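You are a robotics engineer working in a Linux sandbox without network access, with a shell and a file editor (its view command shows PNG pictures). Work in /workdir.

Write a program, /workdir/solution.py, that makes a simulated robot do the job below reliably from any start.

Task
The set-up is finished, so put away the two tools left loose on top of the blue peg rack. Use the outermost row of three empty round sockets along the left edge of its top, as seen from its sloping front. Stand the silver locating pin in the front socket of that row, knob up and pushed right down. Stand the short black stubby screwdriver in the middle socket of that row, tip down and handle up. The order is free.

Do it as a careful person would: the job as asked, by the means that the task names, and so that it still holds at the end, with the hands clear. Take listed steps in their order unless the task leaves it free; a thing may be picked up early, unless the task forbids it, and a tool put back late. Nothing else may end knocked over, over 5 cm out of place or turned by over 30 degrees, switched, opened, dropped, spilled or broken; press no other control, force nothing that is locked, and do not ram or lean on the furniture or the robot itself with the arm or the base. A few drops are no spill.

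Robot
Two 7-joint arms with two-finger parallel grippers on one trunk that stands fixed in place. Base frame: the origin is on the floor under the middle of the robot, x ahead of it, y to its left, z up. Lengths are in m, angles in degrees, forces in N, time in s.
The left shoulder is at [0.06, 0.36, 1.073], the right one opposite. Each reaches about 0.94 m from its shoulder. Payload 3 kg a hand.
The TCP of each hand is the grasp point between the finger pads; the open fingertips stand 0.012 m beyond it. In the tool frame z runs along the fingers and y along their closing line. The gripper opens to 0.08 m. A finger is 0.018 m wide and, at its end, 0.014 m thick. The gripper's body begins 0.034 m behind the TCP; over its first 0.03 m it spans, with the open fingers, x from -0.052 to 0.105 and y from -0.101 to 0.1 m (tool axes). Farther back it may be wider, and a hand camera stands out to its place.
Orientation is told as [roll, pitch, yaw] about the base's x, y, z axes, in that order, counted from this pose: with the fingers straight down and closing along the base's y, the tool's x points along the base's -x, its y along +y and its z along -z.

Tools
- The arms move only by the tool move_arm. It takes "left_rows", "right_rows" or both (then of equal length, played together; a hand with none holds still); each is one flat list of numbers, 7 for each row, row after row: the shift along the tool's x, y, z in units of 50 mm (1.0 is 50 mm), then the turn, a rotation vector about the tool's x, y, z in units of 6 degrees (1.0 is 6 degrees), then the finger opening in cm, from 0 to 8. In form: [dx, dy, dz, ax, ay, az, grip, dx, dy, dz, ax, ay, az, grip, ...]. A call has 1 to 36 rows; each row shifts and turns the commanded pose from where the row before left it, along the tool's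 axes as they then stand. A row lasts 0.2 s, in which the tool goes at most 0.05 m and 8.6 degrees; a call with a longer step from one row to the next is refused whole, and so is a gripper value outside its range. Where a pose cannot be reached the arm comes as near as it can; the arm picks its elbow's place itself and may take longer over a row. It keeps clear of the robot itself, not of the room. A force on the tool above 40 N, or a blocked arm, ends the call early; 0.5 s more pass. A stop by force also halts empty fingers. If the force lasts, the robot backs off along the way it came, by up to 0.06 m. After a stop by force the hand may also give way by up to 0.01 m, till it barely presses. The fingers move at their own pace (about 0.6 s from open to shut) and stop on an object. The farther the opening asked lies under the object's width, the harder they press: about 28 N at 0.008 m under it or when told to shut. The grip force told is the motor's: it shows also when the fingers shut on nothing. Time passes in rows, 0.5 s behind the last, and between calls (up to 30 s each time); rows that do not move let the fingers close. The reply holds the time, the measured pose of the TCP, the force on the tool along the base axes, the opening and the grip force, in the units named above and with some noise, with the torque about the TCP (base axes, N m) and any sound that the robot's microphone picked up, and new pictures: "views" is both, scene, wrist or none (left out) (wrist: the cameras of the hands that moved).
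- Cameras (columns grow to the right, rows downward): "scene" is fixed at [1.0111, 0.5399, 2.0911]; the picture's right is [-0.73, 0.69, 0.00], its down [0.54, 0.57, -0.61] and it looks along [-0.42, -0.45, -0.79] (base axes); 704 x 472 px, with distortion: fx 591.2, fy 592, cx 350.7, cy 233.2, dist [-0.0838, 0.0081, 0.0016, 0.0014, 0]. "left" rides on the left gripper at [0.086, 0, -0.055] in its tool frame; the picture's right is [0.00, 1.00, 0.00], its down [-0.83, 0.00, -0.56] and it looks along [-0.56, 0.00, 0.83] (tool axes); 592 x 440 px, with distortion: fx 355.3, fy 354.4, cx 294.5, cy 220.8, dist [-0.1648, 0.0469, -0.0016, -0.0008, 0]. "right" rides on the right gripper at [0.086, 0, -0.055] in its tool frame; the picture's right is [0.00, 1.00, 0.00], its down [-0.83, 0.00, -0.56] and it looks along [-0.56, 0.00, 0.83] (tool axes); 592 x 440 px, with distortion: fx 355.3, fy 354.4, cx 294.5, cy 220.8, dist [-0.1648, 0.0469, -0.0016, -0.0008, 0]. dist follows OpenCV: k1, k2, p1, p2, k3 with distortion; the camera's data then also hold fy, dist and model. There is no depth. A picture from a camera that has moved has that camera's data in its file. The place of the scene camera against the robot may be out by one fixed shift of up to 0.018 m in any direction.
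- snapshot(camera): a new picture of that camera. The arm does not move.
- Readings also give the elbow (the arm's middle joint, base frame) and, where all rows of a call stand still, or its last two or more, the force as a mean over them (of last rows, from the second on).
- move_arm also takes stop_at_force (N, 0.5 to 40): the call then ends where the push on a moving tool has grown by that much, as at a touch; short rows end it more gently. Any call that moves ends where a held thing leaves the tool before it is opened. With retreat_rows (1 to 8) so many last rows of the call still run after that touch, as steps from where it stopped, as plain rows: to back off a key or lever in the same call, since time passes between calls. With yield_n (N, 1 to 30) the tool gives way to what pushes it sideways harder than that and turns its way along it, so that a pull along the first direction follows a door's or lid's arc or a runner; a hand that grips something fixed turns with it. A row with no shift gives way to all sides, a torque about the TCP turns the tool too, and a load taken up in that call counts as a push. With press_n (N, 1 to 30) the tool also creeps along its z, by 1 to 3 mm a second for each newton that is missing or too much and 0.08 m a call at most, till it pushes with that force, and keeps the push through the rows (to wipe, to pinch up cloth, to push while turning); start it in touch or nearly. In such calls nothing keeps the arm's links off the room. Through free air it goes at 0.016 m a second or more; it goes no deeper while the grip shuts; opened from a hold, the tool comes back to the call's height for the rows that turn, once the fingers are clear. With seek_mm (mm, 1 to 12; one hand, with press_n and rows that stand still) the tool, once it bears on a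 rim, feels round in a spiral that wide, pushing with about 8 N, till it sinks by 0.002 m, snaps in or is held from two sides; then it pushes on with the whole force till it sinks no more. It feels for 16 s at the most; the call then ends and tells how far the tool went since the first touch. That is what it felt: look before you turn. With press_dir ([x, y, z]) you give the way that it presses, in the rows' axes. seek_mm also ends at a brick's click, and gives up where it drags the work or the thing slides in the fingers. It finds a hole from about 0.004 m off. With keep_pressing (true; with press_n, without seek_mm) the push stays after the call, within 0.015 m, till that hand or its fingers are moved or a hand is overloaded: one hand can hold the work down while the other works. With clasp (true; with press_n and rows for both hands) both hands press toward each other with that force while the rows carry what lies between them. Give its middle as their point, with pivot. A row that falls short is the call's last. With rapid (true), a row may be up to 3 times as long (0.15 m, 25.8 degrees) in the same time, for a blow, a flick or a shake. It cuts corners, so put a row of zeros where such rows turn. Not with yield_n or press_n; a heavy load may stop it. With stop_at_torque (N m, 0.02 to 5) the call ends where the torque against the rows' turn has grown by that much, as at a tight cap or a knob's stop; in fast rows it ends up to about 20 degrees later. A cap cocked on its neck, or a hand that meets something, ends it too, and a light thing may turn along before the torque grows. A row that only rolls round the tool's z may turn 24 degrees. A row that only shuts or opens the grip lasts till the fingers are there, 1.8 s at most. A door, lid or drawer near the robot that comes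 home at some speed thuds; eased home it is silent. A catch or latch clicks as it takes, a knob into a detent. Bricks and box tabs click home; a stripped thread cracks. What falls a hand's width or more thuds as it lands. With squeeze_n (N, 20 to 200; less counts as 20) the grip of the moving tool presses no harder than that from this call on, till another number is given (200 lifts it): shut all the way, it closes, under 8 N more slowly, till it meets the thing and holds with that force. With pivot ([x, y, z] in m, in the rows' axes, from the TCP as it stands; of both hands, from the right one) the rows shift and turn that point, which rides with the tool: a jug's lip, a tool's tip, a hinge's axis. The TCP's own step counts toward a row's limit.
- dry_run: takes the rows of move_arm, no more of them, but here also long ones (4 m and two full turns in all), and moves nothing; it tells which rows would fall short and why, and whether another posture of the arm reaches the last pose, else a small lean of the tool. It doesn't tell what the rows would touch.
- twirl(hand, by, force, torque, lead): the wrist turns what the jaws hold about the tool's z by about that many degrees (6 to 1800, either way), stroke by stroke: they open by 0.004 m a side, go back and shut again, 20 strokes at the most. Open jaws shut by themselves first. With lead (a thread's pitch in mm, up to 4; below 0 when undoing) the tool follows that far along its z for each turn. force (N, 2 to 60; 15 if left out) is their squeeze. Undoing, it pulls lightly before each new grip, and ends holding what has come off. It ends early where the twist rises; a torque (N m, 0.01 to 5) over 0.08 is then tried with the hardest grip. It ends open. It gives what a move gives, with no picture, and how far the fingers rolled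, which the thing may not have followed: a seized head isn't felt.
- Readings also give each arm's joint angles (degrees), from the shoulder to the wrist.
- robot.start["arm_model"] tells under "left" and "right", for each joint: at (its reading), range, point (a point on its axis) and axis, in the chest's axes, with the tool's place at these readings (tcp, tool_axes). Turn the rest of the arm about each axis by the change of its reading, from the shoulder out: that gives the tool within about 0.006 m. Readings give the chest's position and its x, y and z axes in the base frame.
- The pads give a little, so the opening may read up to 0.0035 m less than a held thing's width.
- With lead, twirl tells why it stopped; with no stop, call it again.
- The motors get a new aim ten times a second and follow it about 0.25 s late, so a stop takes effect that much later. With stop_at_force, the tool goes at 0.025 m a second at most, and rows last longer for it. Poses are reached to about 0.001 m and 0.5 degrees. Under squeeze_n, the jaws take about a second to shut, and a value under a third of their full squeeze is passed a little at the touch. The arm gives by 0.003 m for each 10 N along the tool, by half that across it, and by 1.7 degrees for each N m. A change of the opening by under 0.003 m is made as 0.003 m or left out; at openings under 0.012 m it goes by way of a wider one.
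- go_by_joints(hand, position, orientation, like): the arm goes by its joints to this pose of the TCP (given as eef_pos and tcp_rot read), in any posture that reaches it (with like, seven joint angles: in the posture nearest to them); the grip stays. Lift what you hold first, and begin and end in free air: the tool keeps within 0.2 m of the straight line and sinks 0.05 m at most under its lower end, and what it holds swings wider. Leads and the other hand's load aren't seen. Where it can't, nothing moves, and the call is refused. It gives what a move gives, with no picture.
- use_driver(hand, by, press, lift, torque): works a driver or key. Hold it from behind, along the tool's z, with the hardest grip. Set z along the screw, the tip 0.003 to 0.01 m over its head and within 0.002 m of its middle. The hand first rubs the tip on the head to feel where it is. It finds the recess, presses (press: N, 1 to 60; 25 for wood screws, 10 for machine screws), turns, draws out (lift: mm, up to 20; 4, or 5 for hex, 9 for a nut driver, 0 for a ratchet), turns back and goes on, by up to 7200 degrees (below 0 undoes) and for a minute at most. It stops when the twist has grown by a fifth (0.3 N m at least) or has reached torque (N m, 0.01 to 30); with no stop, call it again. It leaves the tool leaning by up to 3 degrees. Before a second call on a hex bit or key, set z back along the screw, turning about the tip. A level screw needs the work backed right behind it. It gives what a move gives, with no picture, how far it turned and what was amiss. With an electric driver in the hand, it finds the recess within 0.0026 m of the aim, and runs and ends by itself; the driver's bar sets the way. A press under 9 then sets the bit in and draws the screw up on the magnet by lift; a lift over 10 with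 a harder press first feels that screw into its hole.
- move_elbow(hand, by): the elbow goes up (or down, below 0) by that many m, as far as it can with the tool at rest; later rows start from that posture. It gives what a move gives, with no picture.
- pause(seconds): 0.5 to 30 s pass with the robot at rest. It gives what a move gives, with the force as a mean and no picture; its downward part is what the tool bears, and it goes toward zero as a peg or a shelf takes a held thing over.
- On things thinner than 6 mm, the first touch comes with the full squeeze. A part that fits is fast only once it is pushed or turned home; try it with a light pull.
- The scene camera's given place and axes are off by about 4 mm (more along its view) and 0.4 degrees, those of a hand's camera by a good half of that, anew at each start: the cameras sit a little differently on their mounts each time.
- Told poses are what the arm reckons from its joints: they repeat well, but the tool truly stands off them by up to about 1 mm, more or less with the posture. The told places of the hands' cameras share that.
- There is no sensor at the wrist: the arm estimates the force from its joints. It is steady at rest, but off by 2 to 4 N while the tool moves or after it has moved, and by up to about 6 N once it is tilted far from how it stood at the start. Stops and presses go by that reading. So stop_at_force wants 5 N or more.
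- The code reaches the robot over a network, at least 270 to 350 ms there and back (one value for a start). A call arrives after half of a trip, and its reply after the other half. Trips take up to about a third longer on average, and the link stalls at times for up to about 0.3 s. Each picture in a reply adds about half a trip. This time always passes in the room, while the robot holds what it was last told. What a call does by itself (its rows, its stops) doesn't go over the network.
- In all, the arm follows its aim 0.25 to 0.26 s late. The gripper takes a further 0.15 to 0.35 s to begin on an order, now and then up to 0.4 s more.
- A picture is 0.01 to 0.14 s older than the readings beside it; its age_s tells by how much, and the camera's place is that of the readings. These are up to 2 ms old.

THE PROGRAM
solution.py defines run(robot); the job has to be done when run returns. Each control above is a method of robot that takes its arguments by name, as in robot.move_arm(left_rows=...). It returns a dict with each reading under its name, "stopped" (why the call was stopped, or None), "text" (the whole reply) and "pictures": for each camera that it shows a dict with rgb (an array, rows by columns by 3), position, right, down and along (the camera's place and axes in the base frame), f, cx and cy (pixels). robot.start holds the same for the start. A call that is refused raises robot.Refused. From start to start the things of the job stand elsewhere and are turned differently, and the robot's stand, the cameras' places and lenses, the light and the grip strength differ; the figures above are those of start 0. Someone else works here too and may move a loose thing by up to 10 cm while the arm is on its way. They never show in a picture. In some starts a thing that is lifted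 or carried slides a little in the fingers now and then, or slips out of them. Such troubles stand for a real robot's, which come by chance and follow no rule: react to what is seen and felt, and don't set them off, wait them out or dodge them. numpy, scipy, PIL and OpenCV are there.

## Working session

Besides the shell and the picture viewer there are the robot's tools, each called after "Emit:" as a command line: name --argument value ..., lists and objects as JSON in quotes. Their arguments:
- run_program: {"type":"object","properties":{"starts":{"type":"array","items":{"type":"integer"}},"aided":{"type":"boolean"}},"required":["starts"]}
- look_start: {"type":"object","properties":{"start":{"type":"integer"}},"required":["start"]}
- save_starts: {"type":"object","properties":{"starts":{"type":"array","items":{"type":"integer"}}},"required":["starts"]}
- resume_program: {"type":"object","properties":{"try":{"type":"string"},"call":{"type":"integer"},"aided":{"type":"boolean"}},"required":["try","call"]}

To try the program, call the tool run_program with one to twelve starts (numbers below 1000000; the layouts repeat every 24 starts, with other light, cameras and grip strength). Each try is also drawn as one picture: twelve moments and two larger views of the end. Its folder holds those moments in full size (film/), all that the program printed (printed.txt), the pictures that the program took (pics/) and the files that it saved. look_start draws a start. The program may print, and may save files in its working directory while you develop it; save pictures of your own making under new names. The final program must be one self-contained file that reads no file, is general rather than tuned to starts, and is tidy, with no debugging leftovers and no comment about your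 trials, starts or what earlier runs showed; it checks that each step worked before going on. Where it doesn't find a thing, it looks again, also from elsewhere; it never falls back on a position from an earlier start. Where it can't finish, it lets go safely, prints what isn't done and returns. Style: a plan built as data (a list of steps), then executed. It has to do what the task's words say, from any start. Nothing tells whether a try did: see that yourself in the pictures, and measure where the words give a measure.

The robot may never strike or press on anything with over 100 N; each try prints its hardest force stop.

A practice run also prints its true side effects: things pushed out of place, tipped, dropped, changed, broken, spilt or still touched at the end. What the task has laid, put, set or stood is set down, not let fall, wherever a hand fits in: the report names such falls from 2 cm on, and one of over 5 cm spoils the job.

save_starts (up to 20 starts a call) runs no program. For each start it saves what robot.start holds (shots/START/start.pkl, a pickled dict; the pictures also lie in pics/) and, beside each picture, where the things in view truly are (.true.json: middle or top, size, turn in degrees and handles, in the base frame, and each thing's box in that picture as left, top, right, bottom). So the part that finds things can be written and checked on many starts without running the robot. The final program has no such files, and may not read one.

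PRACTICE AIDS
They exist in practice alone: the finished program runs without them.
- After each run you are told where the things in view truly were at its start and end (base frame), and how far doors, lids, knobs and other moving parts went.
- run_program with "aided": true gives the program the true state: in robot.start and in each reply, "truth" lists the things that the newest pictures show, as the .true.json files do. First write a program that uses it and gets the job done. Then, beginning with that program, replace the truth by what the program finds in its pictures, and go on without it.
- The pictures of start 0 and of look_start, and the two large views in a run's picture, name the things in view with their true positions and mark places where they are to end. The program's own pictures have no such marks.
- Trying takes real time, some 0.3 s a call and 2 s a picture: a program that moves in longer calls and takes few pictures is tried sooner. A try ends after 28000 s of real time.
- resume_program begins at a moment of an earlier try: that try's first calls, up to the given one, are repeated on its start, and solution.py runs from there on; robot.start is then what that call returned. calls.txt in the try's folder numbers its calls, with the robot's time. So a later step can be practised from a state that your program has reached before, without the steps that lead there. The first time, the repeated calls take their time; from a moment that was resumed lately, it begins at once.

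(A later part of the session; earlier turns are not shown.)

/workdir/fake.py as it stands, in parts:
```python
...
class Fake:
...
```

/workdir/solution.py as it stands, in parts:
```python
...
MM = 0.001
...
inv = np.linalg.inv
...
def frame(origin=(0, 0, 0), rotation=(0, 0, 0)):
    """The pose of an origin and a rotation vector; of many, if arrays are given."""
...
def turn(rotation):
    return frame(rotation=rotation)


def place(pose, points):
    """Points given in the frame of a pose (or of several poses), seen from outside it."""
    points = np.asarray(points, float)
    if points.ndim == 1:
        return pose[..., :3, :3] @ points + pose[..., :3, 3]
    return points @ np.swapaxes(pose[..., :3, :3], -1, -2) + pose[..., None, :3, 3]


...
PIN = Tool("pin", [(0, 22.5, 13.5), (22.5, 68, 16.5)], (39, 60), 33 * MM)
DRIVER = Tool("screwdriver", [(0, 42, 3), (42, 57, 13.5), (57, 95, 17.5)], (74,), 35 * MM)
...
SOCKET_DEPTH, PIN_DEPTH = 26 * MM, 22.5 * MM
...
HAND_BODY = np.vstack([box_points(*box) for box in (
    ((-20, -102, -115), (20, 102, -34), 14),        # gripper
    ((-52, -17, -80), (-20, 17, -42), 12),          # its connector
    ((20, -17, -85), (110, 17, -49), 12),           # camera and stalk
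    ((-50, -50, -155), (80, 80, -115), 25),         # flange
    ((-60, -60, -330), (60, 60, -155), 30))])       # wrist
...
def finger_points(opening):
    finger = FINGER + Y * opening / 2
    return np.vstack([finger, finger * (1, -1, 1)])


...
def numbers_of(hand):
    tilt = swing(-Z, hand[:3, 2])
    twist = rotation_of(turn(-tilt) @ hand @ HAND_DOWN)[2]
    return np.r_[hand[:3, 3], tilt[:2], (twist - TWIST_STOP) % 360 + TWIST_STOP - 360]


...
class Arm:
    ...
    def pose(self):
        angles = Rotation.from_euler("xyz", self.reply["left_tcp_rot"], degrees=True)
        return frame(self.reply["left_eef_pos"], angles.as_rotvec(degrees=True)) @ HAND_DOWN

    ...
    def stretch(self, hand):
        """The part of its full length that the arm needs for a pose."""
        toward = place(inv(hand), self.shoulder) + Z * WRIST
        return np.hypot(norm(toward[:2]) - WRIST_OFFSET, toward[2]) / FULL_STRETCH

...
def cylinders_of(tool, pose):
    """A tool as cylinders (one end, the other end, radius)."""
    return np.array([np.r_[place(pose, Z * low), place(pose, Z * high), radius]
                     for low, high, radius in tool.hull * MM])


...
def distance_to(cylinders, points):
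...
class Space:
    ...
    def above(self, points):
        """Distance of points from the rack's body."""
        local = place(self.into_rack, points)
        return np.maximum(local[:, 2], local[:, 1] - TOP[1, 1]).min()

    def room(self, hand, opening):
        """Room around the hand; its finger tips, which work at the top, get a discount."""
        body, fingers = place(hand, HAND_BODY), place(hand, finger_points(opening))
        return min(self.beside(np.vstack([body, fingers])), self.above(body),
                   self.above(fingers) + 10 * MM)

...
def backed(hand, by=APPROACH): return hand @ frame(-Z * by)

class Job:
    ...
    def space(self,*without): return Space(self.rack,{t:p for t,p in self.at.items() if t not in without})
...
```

```bash
cd /workdir; cat > study.py <<'E'
import sys; sys.argv=sys.argv[:1]
from fake import *
from solution import *
for n in [2,5,11,14,17,18,19,20,21,23,1,6,13,22,0]:
    r=Fake(n); j=Job(r); pose=j.at[DRIVER]
    if n!=19: j.at[PIN]=j.rack@frame(-Z*PIN_DEPTH)
    sp=j.space(DRIVER); res=[]; own=cylinders_of(DRIVER,pose)
    for (s,jaws),spin,a in product(((74,0.056),(74,.048),(66,.048),(22,0.026)),(0,8,-8,15,-15,22,-22),(42,52,62,72,82,92,102,112,122,130)):
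      for side in (1,-1):
        g=turn(Z*(spin+(side<0)*180))@frame(Z*s*MM,Y*(180-side*a))
        hand=pose@g
        if hand[2,2]>-0.6: continue
        low=sp.above(place(hand,finger_points(jaws)))
        up=max(0.002,(0.003-low)/-hand[2,2])
        hand=hand@frame(-Z*up)
        if distance_to(own,place(hand,np.vstack([HAND_BODY,finger_points(jaws)])))<0.003: continue
        st=max(j.arm.stretch(backed(hand,b)) for b in (0,.05)); room=min(sp.room(backed(hand,b),jaws) for b in (0,.025,.05))
        if st<0.995 and room>0.004 and up<0.0105: res.append((abs(spin)/8+max(0,st-.93)*40+max(0,15-room*1e3)*.3+(jaws<.05),s,jaws,spin,side*a,round(st,3),round(room*1e3),round(up*1e3),round(numbers_of(hand)[5])))
    res.sort(); F=lambda L:[tuple(float(round(v,3)) for v in x) for x in L[:1]]
    H=[x for x in res if x[1]>50]; Sh=[x for x in res if x[1]<50]
    print(n,np.round(place(inv(j.rack)@pose,Z*.074),3)[:2],round(np.degrees(np.arctan2(pose[1,2],pose[0,2]))),len(H),len(Sh),F(H),F(Sh))
E
python3 study.py 2>&1 | cut -c1-220
```

```text
2 [0.177 0.003] 22 38 2 [(0.6, 74.0, 0.056, 0.0, -122.0, 0.92, 13.0, 3.0, -158.0)] [(4.629, 22.0, 0.026, 0.0, 92.0, 0.991, 11.0, 7.0, 22.0)]
5 [ 0.155 -0.017] -77 22 2 [(2.701, 74.0, 0.056, 8.0, -122.0, 0.958, 13.0, 10.0, 101.0)] [(3.816, 22.0, 0.026, 0.0, -112.0, 0.985, 13.0, 10.0, 103.0)]
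11 [ 0.202 -0.065] -52 0 0 [] []
14 [ 0.159 -0.107] -93 0 8 [] [(1.812, 22.0, 0.026, 0.0, -112.0, 0.935, 13.0, 10.0, 87.0)]
17 [ 0.2   -0.035] -66 26 6 [(1.081, 74.0, 0.056, 0.0, -122.0, 0.935, 12.0, 3.0, 114.0)] [(1.6, 22.0, 0.026, 0.0, -112.0, 0.925, 13.0, 10.0, 114.0)]
18 [ 0.163 -0.028] -74 30 2 [(2.082, 74.0, 0.056, 8.0, -122.0, 0.942, 13.0, 10.0, 104.0)] [(3.428, 22.0, 0.026, 0.0, -112.0, 0.976, 13.0, 10.0, 106.0)]
19 [ 0.029 -0.035] 172 0 0 [] []
20 [ 0.176 -0.011] -34 9 6 [(2.742, 74.0, 0.056, -8.0, -122.0, 0.916, 9.0, 10.0, -212.0)] [(1.6, 22.0, 0.026, 0.0, -112.0, 0.877, 13.0, 10.0, -214.0)]
21 [ 0.181 -0.01 ] -60 46 6 [(0.659, 74.0, 0.056, 0.0, -122.0, 0.931, 13.0, 3.0, 120.0)] [(1.6, 22.0, 0.026, 0.0, -112.0, 0.909, 13.0, 10.0, 120.0)]
23 [ 0.167 -0.03 ] -80 14 0 [(3.338, 74.0, 0.056, 8.0, -122.0, 0.973, 13.0, 10.0, 98.0)] []
1 [0.161 0.005] 39 46 4 [(1.352, 74.0, 0.056, 0.0, -112.0, 0.949, 13.0, 2.0, -141.0)] [(4.216, 22.0, 0.026, -8.0, 82.0, 0.97, 13.0, 10.0, 38.0)]
6 [ 0.226 -0.06 ] 81 22 0 [(3.56, 74.0, 0.056, -15.0, -82.0, 0.957, 13.0, 10.0, -101.0)] []
13 [0.172 0.01 ] 74 24 2 [(3.073, 74.0, 0.056, -15.0, -82.0, 0.945, 13.0, 10.0, -108.0)] [(6.516, 22.0, 0.026, -8.0, -82.0, 0.989, 8.0, 10.0, -107.0)]
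22 [ 0.165 -0.05 ] 163 4 2 [(5.226, 66.0, 0.048, 8.0, -62.0, 0.935, 5.0, 8.0, -15.0)] [(4.14, 22.0, 0.026, 0.0, -62.0, 0.994, 13.0, 9.0, -17.0)]
0 [ 0.113 -0.045] -180 0 8 [] [(1.6, 22.0, 0.026, 0.0, -72.0, 0.923, 13.0, 7.0, 0.0)]
```

```bash
cd /workdir; cat > study.py <<'E'
import sys; sys.argv=sys.argv[:1]
from fake import *
from solution import *
for n in [11,14,19,22,0,23,6,10,16]:
    r=Fake(n); j=Job(r); pose=j.at[DRIVER]
    if n not in (19,10,16): j.at[PIN]=j.rack@frame(-Z*PIN_DEPTH)
    sp=j.space(DRIVER); res=[]; own=cylinders_of(DRIVER,pose)
    for (s,jaws),spin,a,skew in product(((74,0.056),(74,.048),(22,0.026),(12,.026)),(0,8,-8,15,-15,22,-22),(42,52,62,72,82,92,102,112,122,130),(0,15,-15,30,-30)):
      for side in (1,-1):
        g=turn(Z*(spin+(side<0)*180))@frame(Z*s*MM,Y*(180-side*a))
        hand=pose@g
        if hand[2,2]>-0.6: continue
        hand=frame(hand[:3,3],Z*skew)@frame(-hand[:3,3])@hand
        low=sp.above(place(hand,finger_points(jaws)))
        up=max(0.002,(0.003-low)/-hand[2,2])
        hand=hand@frame(-Z*up)
        if up>0.010+0.007*abs(1/np.tan(np.radians(a))): continue
        st=max(j.arm.stretch(backed(hand,b)) for b in (0,.05))
        if st>0.995: continue
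        if distance_to(own,place(hand,np.vstack([HAND_BODY,finger_points(jaws)])))<0.003: continue
        room=min(sp.room(backed(hand,b),jaws) for b in (0,.025,.05))
        if room>0.004: res.append((abs(spin)/8+abs(skew)/8+max(0,st-.93)*40+max(0,15-room*1e3)*.3+(jaws<.05),s,jaws,spin,side*a,skew,round(st,3),round(room*1e3),round(up*1e3),round(numbers_of(hand)[5])))
    res.sort(); F=lambda L:[tuple(float(round(v,3)) for v in x) for x in L[:1]]
    H=[x for x in res if x[1]>50]; Sh=[x for x in res if x[1]<50]
    print(n,len(H),len(Sh),F(H),F(Sh),F([x for x in res if x[5]==0]))
E
python3 study.py 2>&1 | cut -c1-260
```

```text
11 11 30 [(6.093, 74.0, 0.056, -8.0, -130.0, -15.0, 0.96, 8.0, 11.0, 115.0)] [(1.6, 12.0, 0.026, 0.0, -122.0, 0.0, 0.856, 13.0, 13.0, -232.0)] [(1.6, 12.0, 0.026, 0.0, -122.0, 0.0, 0.856, 13.0, 13.0, -232.0)]
14 0 69 [] [(1.6, 12.0, 0.026, 0.0, -122.0, 0.0, 0.918, 13.0, 13.0, 87.0)] [(1.6, 12.0, 0.026, 0.0, -122.0, 0.0, 0.918, 13.0, 13.0, 87.0)]
19 2 2 [(8.734, 74.0, 0.056, 15.0, -62.0, 30.0, 0.755, 5.0, 13.0, 27.0)] [(6.419, 22.0, 0.026, 8.0, -72.0, -15.0, 0.901, 7.0, 11.0, -21.0)] []
22 38 6 [(3.948, 74.0, 0.056, 15.0, -62.0, 0.0, 0.921, 8.0, 13.0, -12.0)] [(4.14, 22.0, 0.026, 0.0, -62.0, 0.0, 0.994, 13.0, 9.0, -17.0)] [(3.948, 74.0, 0.056, 15.0, -62.0, 0.0, 0.921, 8.0, 13.0, -12.0)]
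0 0 36 [] [(1.6, 12.0, 0.026, 0.0, -62.0, 0.0, 0.875, 13.0, 10.0, 0.0)] [(1.6, 12.0, 0.026, 0.0, -62.0, 0.0, 0.875, 13.0, 10.0, 0.0)]
23 39 28 [(3.338, 74.0, 0.056, 8.0, -122.0, 0.0, 0.973, 13.0, 10.0, 98.0)] [(3.215, 12.0, 0.026, 0.0, -130.0, 0.0, 0.97, 13.0, 14.0, 100.0)] [(3.215, 12.0, 0.026, 0.0, -130.0, 0.0, 0.97, 13.0, 14.0, 100.0)]
6 74 0 [(3.355, 74.0, 0.056, -15.0, -62.0, 0.0, 0.952, 13.0, 13.0, -104.0)] [] [(3.355, 74.0, 0.056, -15.0, -62.0, 0.0, 0.952, 13.0, 13.0, -104.0)]
10 176 86 [(1.6, 74.0, 0.056, -8.0, -112.0, 0.0, 0.866, 13.0, 9.0, -94.0)] [(1.6, 12.0, 0.026, 0.0, -72.0, 0.0, 0.872, 13.0, 9.0, -95.0)] [(1.6, 12.0, 0.026, 0.0, -72.0, 0.0, 0.872, 13.0, 9.0, -95.0)]
16 283 26 [(0.0, 74.0, 0.056, 0.0, -82.0, 0.0, 0.814, 16.0, 2.0, -123.0)] [(3.368, 22.0, 0.026, -8.0, -52.0, 0.0, 0.805, 10.0, 14.0, -126.0)] [(0.0, 74.0, 0.056, 0.0, -82.0, 0.0, 0.814, 16.0, 2.0, -123.0)]
```

```bash
cd /workdir && ls && wc -l src/* *.py
```

```text
cam.py
exp.py
exp2.py
fake.py
m.png
m_left0.png
m_left1.png
m_scene0.png
m_scene1.png
mont.py
pics
runs
shots
solution.py
src
start0
study.py
t.py
tab.py
tab2.py
xlib.py
z.png
   62 src/a_base.py
   28 src/b_cell.py
  117 src/c_motion.py
   70 src/d_space.py
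  146 src/dev_collect.py
   30 cam.py
   46 exp.py
   11 exp2.py
   36 fake.py
   13 mont.py
  423 solution.py
   25 study.py
    9 t.py
   11 tab.py
   14 tab2.py
   50 xlib.py
 1091 total
```

```bash
cd /workdir && cat src/a_base.py src/b_cell.py src/c_motion.py src/d_space.py
```

```text
"""Put the locating pin and the stubby screwdriver away in the blue peg rack.

Poses are 4 x 4 matrices in the base frame; lengths are in metres and angles in
degrees. The rack's frame lies on its top, in the middle of the front socket,
with x along the row of sockets and y toward the left edge. A tool's frame lies
at the end that goes into the socket, with z along the tool.
"""
from collections import namedtuple
from itertools import product

import cv2
import numpy as np
from scipy.spatial.transform import Rotation

MM = 0.001
X, Y, Z = np.eye(3)
inv = np.linalg.inv
norm = np.linalg.norm


class Setback(Exception):
    """A step has not worked; it may be tried again after a new look."""


# ---------------------------------------------------------------- geometry

def frame(origin=(0, 0, 0), rotation=(0, 0, 0)):
    """The pose of an origin and a rotation vector; of many, if arrays are given."""
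    origin, rotation = np.broadcast_arrays(np.asarray(origin, float), rotation)
    pose = np.zeros(origin.shape[:-1] + (4, 4))
    axes = Rotation.from_rotvec(np.radians(rotation).reshape(-1, 3)).as_matrix()
    pose[..., :3, :3] = axes.reshape(origin.shape + (3,))
    pose[..., :3, 3] = origin
    pose[..., 3, 3] = 1
    return pose


def turn(rotation):
    return frame(rotation=rotation)


def place(pose, points):
    """Points given in the frame of a pose (or of several poses), seen from outside it."""
    points = np.asarray(points, float)
    if points.ndim == 1:
        return pose[..., :3, :3] @ points + pose[..., :3, 3]
    return points @ np.swapaxes(pose[..., :3, :3], -1, -2) + pose[..., None, :3, 3]


def rotation_of(pose):
    return Rotation.from_matrix(pose[:3, :3]).as_rotvec(degrees=True)


def swing(source, target):
    """The shortest rotation from one unit vector to another."""
    axis = np.cross(source, target)
    return axis / (norm(axis) + 1e-12) * np.degrees(np.arctan2(norm(axis), source @ target))


def unit(vectors):
    return vectors / (norm(vectors, axis=-1, keepdims=True) + 1e-12)


# ------------------------------------------------------ the rack and the tools

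class Tool:
    def __init__(self, name, hull, holds, width):
        self.name = name
        self.hull = np.array(hull, float)
        self.holds = holds
        self.width = width


PIN = Tool("pin", [(0, 22.5, 13.5), (22.5, 68, 16.5)], (39, 60), 33 * MM)
DRIVER = Tool("screwdriver", [(0, 42, 3), (42, 57, 13.5), (57, 95, 17.5)], (74,), 35 * MM)

TOP = np.array([[-0.05, -0.17], [0.25, 0.05]])
SOCKETS = np.array([[0, 0, 0], [0.1, 0, 0], [0.2, 0, 0], [0.2, -0.1, 0]])
FRONT, MIDDLE = SOCKETS[:2]
SOCKET_DEPTH, PIN_DEPTH = 26 * MM, 22.5 * MM
BOLTS = [(0, -100), (100, -100), (100, -200)]
FIXTURES = MM * np.array(           # cylinders: one end, the other end, radius
    [(x, y, 0, x, y, 38, 14) for x, y in BOLTS]
    + [(x, y, 37, x, y, 60, 19) for x, y in BOLTS]
    + [(0, -200, 0, 0, -200, 175, 20), (200, -200, 0, 200, -200, 175, 20),
       (-150, -223, 150, 100, -188, 150, 20), (115, -188, 150, 365, -190, 150, 20),
       (-140, -216, 90, -140, -216, 365, 24), (131, -195, 90, 131, -195, 365, 24),
       (-170, -300, 180, 370, -300, 180, 45), (-140, -300, 90, -140, -300, 365, 30),
       (130, -300, 90, 130, -300, 365, 30)])


# --------------------------------------------------------------------- arm

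HAND_DOWN = turn(180 * Y)
OPEN = 0.08
TWIST_STOP = 127            # the wrist cannot turn the hand through this heading
WRIST, WRIST_OFFSET, FULL_STRETCH = 0.21, 0.088, 0.715


def box_points(low, high, spacing):
    """Points on the faces of a box given in millimetres."""
    ticks = [np.linspace(a, b, int(np.ceil((b - a) / spacing)) + 1) for a, b in zip(low, high)]
    grid = np.array(list(product(*ticks)))
    return grid[((grid == low) | (grid == high)).any(axis=1)] * MM


HAND_BODY = np.vstack([box_points(*box) for box in (
    ((-20, -102, -115), (20, 102, -34), 14),        # gripper
    ((-52, -17, -80), (-20, 17, -42), 12),          # its connector
    ((20, -17, -85), (110, 17, -49), 12),           # camera and stalk
    ((-50, -50, -155), (80, 80, -115), 25),         # flange
    ((-60, -60, -330), (60, 60, -155), 30))])       # wrist
FINGER = np.vstack([box_points((-9, 0, -7), (9, 15, 12), 9),
                    box_points((-11, 6, -34), (11, 29, -14), 11)])


def finger_points(opening):
    finger = FINGER + Y * opening / 2
    return np.vstack([finger, finger * (1, -1, 1)])


def hand_at(numbers):
    """The hand's pose for a position, a tilt about x and y and a twist."""
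    tilt = (numbers[3], numbers[4], 0)
    return frame(numbers[:3], tilt) @ turn(Z * numbers[5]) @ HAND_DOWN


def numbers_of(hand):
    tilt = swing(-Z, hand[:3, 2])
    twist = rotation_of(turn(-tilt) @ hand @ HAND_DOWN)[2]
    return np.r_[hand[:3, 3], tilt[:2], (twist - TWIST_STOP) % 360 + TWIST_STOP - 360]


def path_through(poses, step=0.025, angle=6):
    """Poses that lead in short steps from the first of the given ones through the others."""
    path = []
    for a, b in zip(map(numbers_of, poses), map(numbers_of, poses[1:])):
        count = int(np.ceil(max(norm((b - a)[:3]) / step, norm((b - a)[3:]) / angle, 1e-3)))
        path += [hand_at(a + (b - a) * i / count) for i in range(1, count + 1)]
    return path


class Arm:
    """The left arm; the clamps stand between the right one and the tools."""

    def __init__(self, robot):
        self.robot = robot
        self.reply = robot.start
        self.opening = OPEN
        joints = robot.start["arm_model"]["left"]["point"]
        self.shoulder = np.add(robot.start["chest position"], joints[1])

    @property
    def pose(self):
        angles = Rotation.from_euler("xyz", self.reply["left_tcp_rot"], degrees=True)
        return frame(self.reply["left_eef_pos"], angles.as_rotvec(degrees=True)) @ HAND_DOWN

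    @property
    def width(self):
        return self.reply["left_gripper_width"]

    def stretch(self, hand):
        """The part of its full length that the arm needs for a pose."""
        toward = place(inv(hand), self.shoulder) + Z * WRIST
        return np.hypot(norm(toward[:2]) - WRIST_OFFSET, toward[2]) / FULL_STRETCH

    def rows(self, path):
        steps = [inv(a) @ b for a, b in zip([self.pose] + path, path)]
        return [np.r_[s[:3, 3] / 0.05, rotation_of(s) / 6, self.opening * 100].tolist()
                for s in steps]

    def reaches(self, poses):
        """Whether the arm can go through these poses, from where it is."""
        rows = self.rows(path_through([self.pose] + poses, step=0.5, angle=35))
        try:
            return "every row is in reach" in self.robot.dry_run(left_rows=sum(rows, []))
        except self.robot.Refused:
            return False

    def play(self, rows, **options):
        self.reply = self.robot.move_arm(left_rows=sum(rows, []), **options)
        return self.reply["stopped"]

    def rest(self, count=2, **options):
        return self.play([[0] * 6 + [self.opening * 100]] * count, **options)

    def move(self, *poses, step=0.025, angle=6):
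        """Go through poses in free air."""
        path = path_through([self.pose, *poses], step, angle)
        while path:
            part, path = path[:34], path[34:]
            stopped = self.play(self.rows(part + part[-1:] * 2))
            if stopped:
                raise Setback(stopped)
        if norm((self.pose - poses[-1])[:3, 3]) > 0.01:
            raise Setback("the hand has not got where it was sent")

    def feel(self, shift, force=6, step=0.5 * MM):
        """Creep along a line; tell whether something was touched on it."""
        step = max(step, norm(shift) / 35)
        path = path_through([self.pose, frame(shift) @ self.pose], step)
        return bool(self.play(self.rows(path), stop_at_force=force))

    def grip(self, opening):
        self.opening = opening
        self.rest(1)


# -------------------------------------------------------------- free space

def cylinders_of(tool, pose):
    """A tool as cylinders (one end, the other end, radius)."""
    return np.array([np.r_[place(pose, Z * low), place(pose, Z * high), radius]
                     for low, high, radius in tool.hull * MM])


def shell_of(tool, pose):
    """A tool as points on its surface."""
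    around = np.exp(2j * np.pi * np.arange(8) / 8)
    return place(pose, MM * np.array([
        (radius * w.real, radius * w.imag, along) for low, high, radius in tool.hull
        for along in np.linspace(low, high, int((high - low) / 12) + 2) for w in around]))


def distance_to(cylinders, points):
    start, end, radius = cylinders[:, :3], cylinders[:, 3:6], cylinders[:, 6]
    middle, axis = (start + end) / 2, unit(end - start)
    along = points @ axis.T - (middle * axis).sum(1)
    square = (points ** 2).sum(1)[:, None] - 2 * points @ middle.T + (middle ** 2).sum(1)
    across = np.sqrt(np.maximum(square - along ** 2, 0)) - radius
    along = np.abs(along) - norm(end - start, axis=1) / 2
    return np.hypot(np.maximum(along, 0), np.maximum(across, 0)).min()


class Space:
    """The room that the rack, its fixtures and some tools leave free."""

    def __init__(self, rack, tools):
        self.rack = rack
        self.into_rack = inv(rack)
        self.cylinders = np.vstack([FIXTURES] + [cylinders_of(tool, self.into_rack @ pose)
                                                 for tool, pose in tools.items()])

    def beside(self, points):
        """Distance of points from all that stands or lies on the rack."""
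        return distance_to(self.cylinders, place(self.into_rack, points))

    def above(self, points):
        """Distance of points from the rack's body."""
        local = place(self.into_rack, points)
        return np.maximum(local[:, 2], local[:, 1] - TOP[1, 1]).min()

    def room(self, hand, opening):
        """Room around the hand; its finger tips, which work at the top, get a discount."""
        body, fingers = place(hand, HAND_BODY), place(hand, finger_points(opening))
        return min(self.beside(np.vstack([body, fingers])), self.above(body),
                   self.above(fingers) + 10 * MM)

    def clear(self, path, opening, load, margin):
        for hand in path:
            points = place(hand, np.vstack([HAND_BODY, finger_points(opening), load]))
            if min(self.beside(points), self.above(points)) < margin:
                return False
        return True

    def routes(self, start, goal, opening, load=np.zeros((0, 3))):
        """Ways from one pose of the hand to another, the lowest and shortest first."""
        margin = min(12 * MM, self.room(start, opening), self.room(goal, opening)) * 0.6
        detours = product((0, 0.015, 0.03, 0.05, 0.08, 0.12), (0, 0.05, 0.11))
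        for lift, aside in sorted(detours, key=sum):
            height = max(start[2, 3], goal[2, 3]) + lift
            vias = [frame(Z * (height - pose[2, 3])) @ pose for pose in (start, goal)]
            out = [frame(self.rack[:3, 1] * aside) @ via for via in vias] if aside else []
            poses = [vias[0], *out, vias[1], goal]
            if self.clear(path_through([start] + poses, 0.015, 8), opening, load, margin):
                yield poses
```

```bash
cd /workdir && cat src/dev_collect.py; cat fake.py
```

```text
import pickle
APPROACH=0.07
JAWS=0.056
def grasps_of(tool, pose, angles):
    for along, angle, spin in product(tool.holds, angles, range(0, 360, 15)):
        grasp = turn(Z * spin) @ frame(Z * along * MM, Y * (180 - angle))
        hand = pose @ grasp
        if hand[2, 2] < -0.64 and abs(hand[2, 1]) < 0.45:
            lying = pose[2, 2] < 0.7
            yield grasp @ frame(-Z * 4.5 * MM * lying), abs(hand[2, 1]) * 4 + (along != tool.holds[0])

def backed(hand, by=APPROACH): return hand @ frame(-Z * by)

class Job:
    def __init__(self, robot):
        self.robot=robot; self.arm=Arm(robot); self.log=[]; self.at={}
        f=[t for t in robot.start['truth'] if t['name']=='front end socket']
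        m=[t for t in robot.start['truth'] if t['name']=='centre end socket']
        o=np.array(f[0]['top']) if f else np.array(m[0]['top'])-[0.1,0,0]
        self.rack=frame([o[0],o[1],1.05]); self.keep('start',robot.start)
    def keep(self,tag,r):
        self.log.append((tag,{k:v for k,v in r.items() if k!='text'}))
        for t in r.get('truth',[]):
            if 'centre' not in t: continue
            c=np.array(t['centre'])
            if 'locating pin' in t['name']:
                self.at[PIN]=frame(c-Z*0.034); self.tilt=t['tilt']
            if 'stubby' in t['name']:
                d=unit(c-t['handles'][0]); ya=np.radians(t['yaw']); h=np.array([np.cos(ya),np.sin(ya),0]); h*=np.sign(h@d)
                self.at[DRIVER]=frame(c+0.0475*h-0.0095*Z, Z*np.degrees(np.arctan2(-h[1],-h[0])))@turn(Y*82.6); self.sd=t
    def look(self,tag,views='wrist'):
        self.arm.rest(2,views=views); self.keep(tag,self.arm.reply)
    def space(self,*without): return Space(self.rack,{t:p for t,p in self.at.items() if t not in without})
    def effort(self,hand,space):
        stretch=self.arm.stretch(hand); twist=numbers_of(hand)[5]
        if stretch>0.995 or not -222<twist<112: return np.inf
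        room=min(space.room(hand,JAWS),space.room(backed(hand,0.035),JAWS),space.room(backed(hand),JAWS))
        if room<5*MM: return np.inf
        return max(0,stretch-0.92)*40+max(0,15-room/MM)*0.3+max(0,abs(twist+55)-130)*0.03
    def picks(self,tool,pose,angles):
        space=self.space(tool); own=cylinders_of(tool,pose); out=[]
        for grasp,cost in grasps_of(tool,pose,angles):
            hand=pose@grasp
            if distance_to(own,place(hand,HAND_BODY))>3*MM:
                cost+=self.effort(hand,space)+abs(np.degrees(np.arccos(-grasp[2,2]))-abs(angles[0]))*0.04
                if cost<np.inf: out.append((cost,grasp))
        return sorted(out,key=lambda o:o[0])
    def choose(self,tool,angles,goals):
        pose=self.at[tool]; space=self.space(tool); options=[]
        for cost,grasp in self.picks(tool,pose,angles)[:14]:
            for extra,goal in goals(grasp):
                options.append((cost+extra+self.effort(goal@grasp,space),grasp,goal))
        options=sorted([o for o in options if o[0]<np.inf],key=lambda o:o[0])
        for cost,grasp,goal in options[:25]:
            hand=pose@grasp
            route=next(self.space().routes(self.arm.pose,backed(hand),JAWS),None)
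            if route and self.arm.reaches(route+[hand,frame(Z*0.05)@hand,frame(Z*0.05)@goal@grasp,goal@grasp]):
                print(tool.name,'cost',round(cost,2),'pick',np.round(numbers_of(hand),2)[3:],round(self.arm.stretch(hand),3),'put',np.round(numbers_of(goal@grasp),2)[3:],round(self.arm.stretch(goal@grasp),3),'along',round(grasp[2,3]*1000))
                return grasp,goal
        print(tool.name,'no way of',len(options))
    def travel(self,goal,held=None,grasp=None):
        load=shell_of(held,inv(grasp)) if held else np.zeros((0,3))
        for route in self.space(held).routes(self.arm.pose,goal,self.arm.opening or 0.036,load):
            if self.arm.reaches(route):
                self.arm.move(*route); return
        raise Setback('no route')
    def take(self,tool,grasp,tag):
        self.arm.opening=JAWS
        self.travel(backed(self.at[tool]@grasp)); old=self.at[tool]; self.look(tag+'_pre','both')
        if norm(old-self.at[tool])>0.005:
            print('MOVED',np.round((self.at[tool]-old)[:3,3],3)); self.look(tag+'_pre2','both'); return False
        self.arm.move(self.at[tool]@grasp,step=0.012); self.look(tag+'_at')
        self.arm.grip(0); print(' width',self.arm.width,self.arm.reply['left_gripper_force'])
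        self.arm.move(frame(Z*0.022)@self.arm.pose,step=0.008); self.look(tag+'_held')
        return True
    def let_go(self,tag):
        self.arm.grip(JAWS); self.look(tag+'_open'); self.arm.move(backed(self.arm.pose),step=0.015); self.look(tag+'_away','both')
    def relay(self):
        pose=self.at[DRIVER]; space=self.space(DRIVER); spots=[]
        hold=place(pose,Z*0.074); now=np.degrees(np.arctan2(pose[1,2],pose[0,2]))
        for x,y,yaw in product((0.05,0.1,0.15,0.19),(0.005,-0.045),range(60,241,30)):
            spot=place(self.rack,(x,y,0)); spot[2]=hold[2]
            goal=frame(spot,Z*(yaw-now))@frame(-hold)@pose
            axis=place(inv(self.rack)@goal,Z*np.linspace(0,0.095,12)[:,None])
            holes=norm(axis[:,None,:2]-SOCKETS[:,:2],axis=2)
            if holes[5:].min()<0.022 or holes[:,0].min()<0.04 or space.beside(shell_of(DRIVER,goal))<0.012: continue
            p=self.picks(DRIVER,goal,UPRIGHTING[:1])
            if p: spots.append((p[0][0],goal))
        spots=sorted(spots,key=lambda s:s[0])[:12]
        way=self.choose(DRIVER,(82,-82,67,-67,97,-97,52,112,-112,125,-125),lambda g:spots)
        if not way: raise Setback('no relay')
        grasp,goal=way
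        if not self.take(DRIVER,grasp,'relay'): return
        self.travel(frame(Z*0.015)@goal@grasp,DRIVER,grasp); self.look('relay_over')
        print(' touch',self.arm.feel(-Z*0.025),np.round((self.arm.pose-goal@grasp)[:3,3]*1000,1)); self.let_go('relay')
    def pin(self):
        for _ in range(3):
            way=self.choose(PIN,(0,12,-12,24,-24,36,-36),lambda g:[(0,self.rack@frame(FRONT-Z*PIN_DEPTH,Z*s)) for s in range(0,360,30)])
            if not way: raise Setback('no pin way')
            grasp,goal=way
            if self.take(PIN,grasp,'pin'): break
        self.travel(frame(Z*(PIN_DEPTH+0.012))@goal@grasp,PIN,grasp); self.look('pin_over')
        e=(self.at[PIN]-goal)[:3,3]*[1,1,0]; print(' off',np.round(e*1000,1),self.tilt)
        self.arm.move(frame(-e-Z*0.008)@self.arm.pose,step=0.005); self.look('pin_near')
        self.arm.feel(-Z*0.016); z0=(self.at[PIN]-goal)[2,3]; self.look('pin_touch'); z1=(self.at[PIN]-goal)[2,3]
        down=(-self.arm.pose[2,:3]).tolist()
        if z1>0.019: self.arm.rest(5,press_n=15,seek_mm=4,press_dir=down)
        self.arm.rest(15,press_n=30,press_dir=down); self.arm.feel(Z*0.004,force=40)
        self.let_go('pin'); print(' pin',round(z1*1000,1),np.round((self.at[PIN]-goal)[:3,3]*1000,1),self.tilt)
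    def stand_goal(self,grasp):
        lean=np.array([np.cos(np.radians(210)),np.sin(np.radians(210)),0])
        tip=MIDDLE+lean*(0.0128-SOCKET_DEPTH*np.tan(np.radians(3.5)))-Z*SOCKET_DEPTH
        spin=120-np.degrees(np.arctan2(-grasp[1,2],-grasp[0,2]))
        return [(0,self.rack@frame(tip,np.cross(Z,lean)*3.5)@turn(Z*spin))]
    def driver(self):
        for _ in range(4):
            way=self.choose(DRIVER,UPRIGHTING,self.stand_goal)
            if not way: self.relay(); continue
            grasp,goal=way
            if self.take(DRIVER,grasp,'sd'): break
        centre=(place(self.rack,MIDDLE)-goal[:3,3])*[1,1,0]
        self.travel(frame(centre+Z*(SOCKET_DEPTH+0.010))@goal@grasp,DRIVER,grasp); self.look('sd_over','both')
        self.arm.move(frame(centre+Z*0.003)@goal@grasp,step=0.008); self.look('sd_in')
        self.arm.move(frame(Z*0.002)@goal@grasp,step=0.003); self.arm.move(frame(Z*0.002)@goal@grasp); self.arm.feel(-Z*0.007,step=0.00025); self.look('sd_down')
        self.arm.grip(0.039); self.look('sd_39'); self.arm.grip(0.05); self.arm.rest(10); self.look('sd_50'); self.let_go('sd')
        print(' sd',np.round((np.array(self.sd['centre'])-place(self.rack,MIDDLE))*1000),self.sd['tilt'],self.sd['yaw'])
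UPRIGHTING=(48,42,55,62)
def eye(rack,cam,at):
    """hand pose whose camera stands at cam and looks at the point at"""
    along=unit(np.subtract(at,cam)); right=unit(np.cross(along,Z)); down=np.cross(along,right)
    c=np.eye(4); c[:3,:3]=np.c_[right,down,along]; c[:3,3]=cam
    m=np.eye(4); m[:3,:3]=np.c_[[0,1,0],[-.829,0,-.559],[-.559,0,.829]]; m[:3,3]=[.086,0,-.055]
    u,_,v=np.linalg.svd(m[:3,:3]); m[:3,:3]=u@v
    return rack@c@inv(m)
def run(robot):
    j=Job(robot)
    try:
        for i,(cam,at) in enumerate([((-0.09,0.03,0.25),(0.12,-0.04,0)),((0.10,0.17,0.21),(0.10,-0.06,0))]):
            j.travel(eye(j.rack,cam,at)); j.look('survey%d'%i,'both')
        if distance_to(cylinders_of(DRIVER,j.at[DRIVER]),shell_of(PIN,j.rack@frame(-Z*PIN_DEPTH)))<0.006: j.relay()
        j.pin(); j.driver()
    except Setback as e:
        print('SETBACK',e); j.look('setback','both')
    finally:
        pickle.dump(j.log,open('log.pkl','wb'))
# kinematic stand-in for offline checks of the planner
import pickle,json,sys,time,numpy as np, solution as S
from scipy.spatial.transform import Rotation
class Fake:
    class Refused(Exception): pass
    def __init__(s,n):
        s.start=pickle.load(open(f'shots/{n}/start.pkl','rb')); s.start['truth']=json.load(open(f'shots/{n}/pics/000_scene.true.json'))['things']
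        s.H=S.Arm(s).pose
    def dry_run(s,left_rows): 
        assert len(left_rows)<=252,len(left_rows)
        return {'every row is in reach':''}
    def move_arm(s,left_rows,**k):
        rows=np.reshape(left_rows,(-1,7)); assert len(rows)<=36
        for r in rows:
            assert np.linalg.norm(r[:3])<=1 and np.linalg.norm(r[3:6])*6<=8.6,r
            s.H=s.H@S.frame(r[:3]*.05,r[3:6]*6)
        return dict(left_eef_pos=s.H[:3,3],left_tcp_rot=Rotation.from_matrix((s.H@S.HAND_DOWN)[:3,:3]).as_euler('xyz',degrees=True),stopped=None,left_gripper_width=.033,left_gripper_force=28)
for n in map(int,sys.argv[1:]):
    t=time.time(); print('==',n); r=Fake(n); j=S.Job(r)
    print(np.round(j.rack[:2,3],3),np.round(S.place(S.inv(j.rack),j.at[S.PIN][:3,3]),3)[:2],np.round(S.place(S.inv(j.rack)@j.at[S.DRIVER],S.Z*.074),3)[:2],round(np.degrees(np.arctan2(j.at[S.DRIVER][1,2],j.at[S.DRIVER][0,2]))))
    j.take=lambda tool,grasp,tag: (j.travel(S.backed(j.at[tool]@grasp)),j.arm.move(S.frame(S.Z*.022)@j.at[tool]@grasp),True)[2]
    ch=j.choose
    def choose(tool,a,g):
        w=ch(tool,a,g)
        if w: j.last=(tool,w[1])
        return w
    j.choose=choose
    def let_go(tag): j.at[j.last[0]]=j.last[1]; j.arm.move(S.backed(j.arm.pose))
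    j.let_go=let_go
    import builtins; S.print=lambda *a:None if str(a[0]).startswith(' ') else builtins.print('  ',*a)
    try:
        for cam,at in [((-0.09,0.03,0.25),(0.12,-0.04,0)),((0.10,0.17,0.21),(0.10,-0.06,0))]: j.travel(S.eye(j.rack,cam,at))
        if S.distance_to(S.cylinders_of(S.DRIVER,j.at[S.DRIVER]),S.shell_of(S.PIN,j.rack@S.frame(-S.Z*S.PIN_DEPTH)))<0.006: j.relay()
        j.pin(); j.driver()
    except S.Setback as e: print('SETBACK',e)
    print('   t',round(time.time()-t,1))
```

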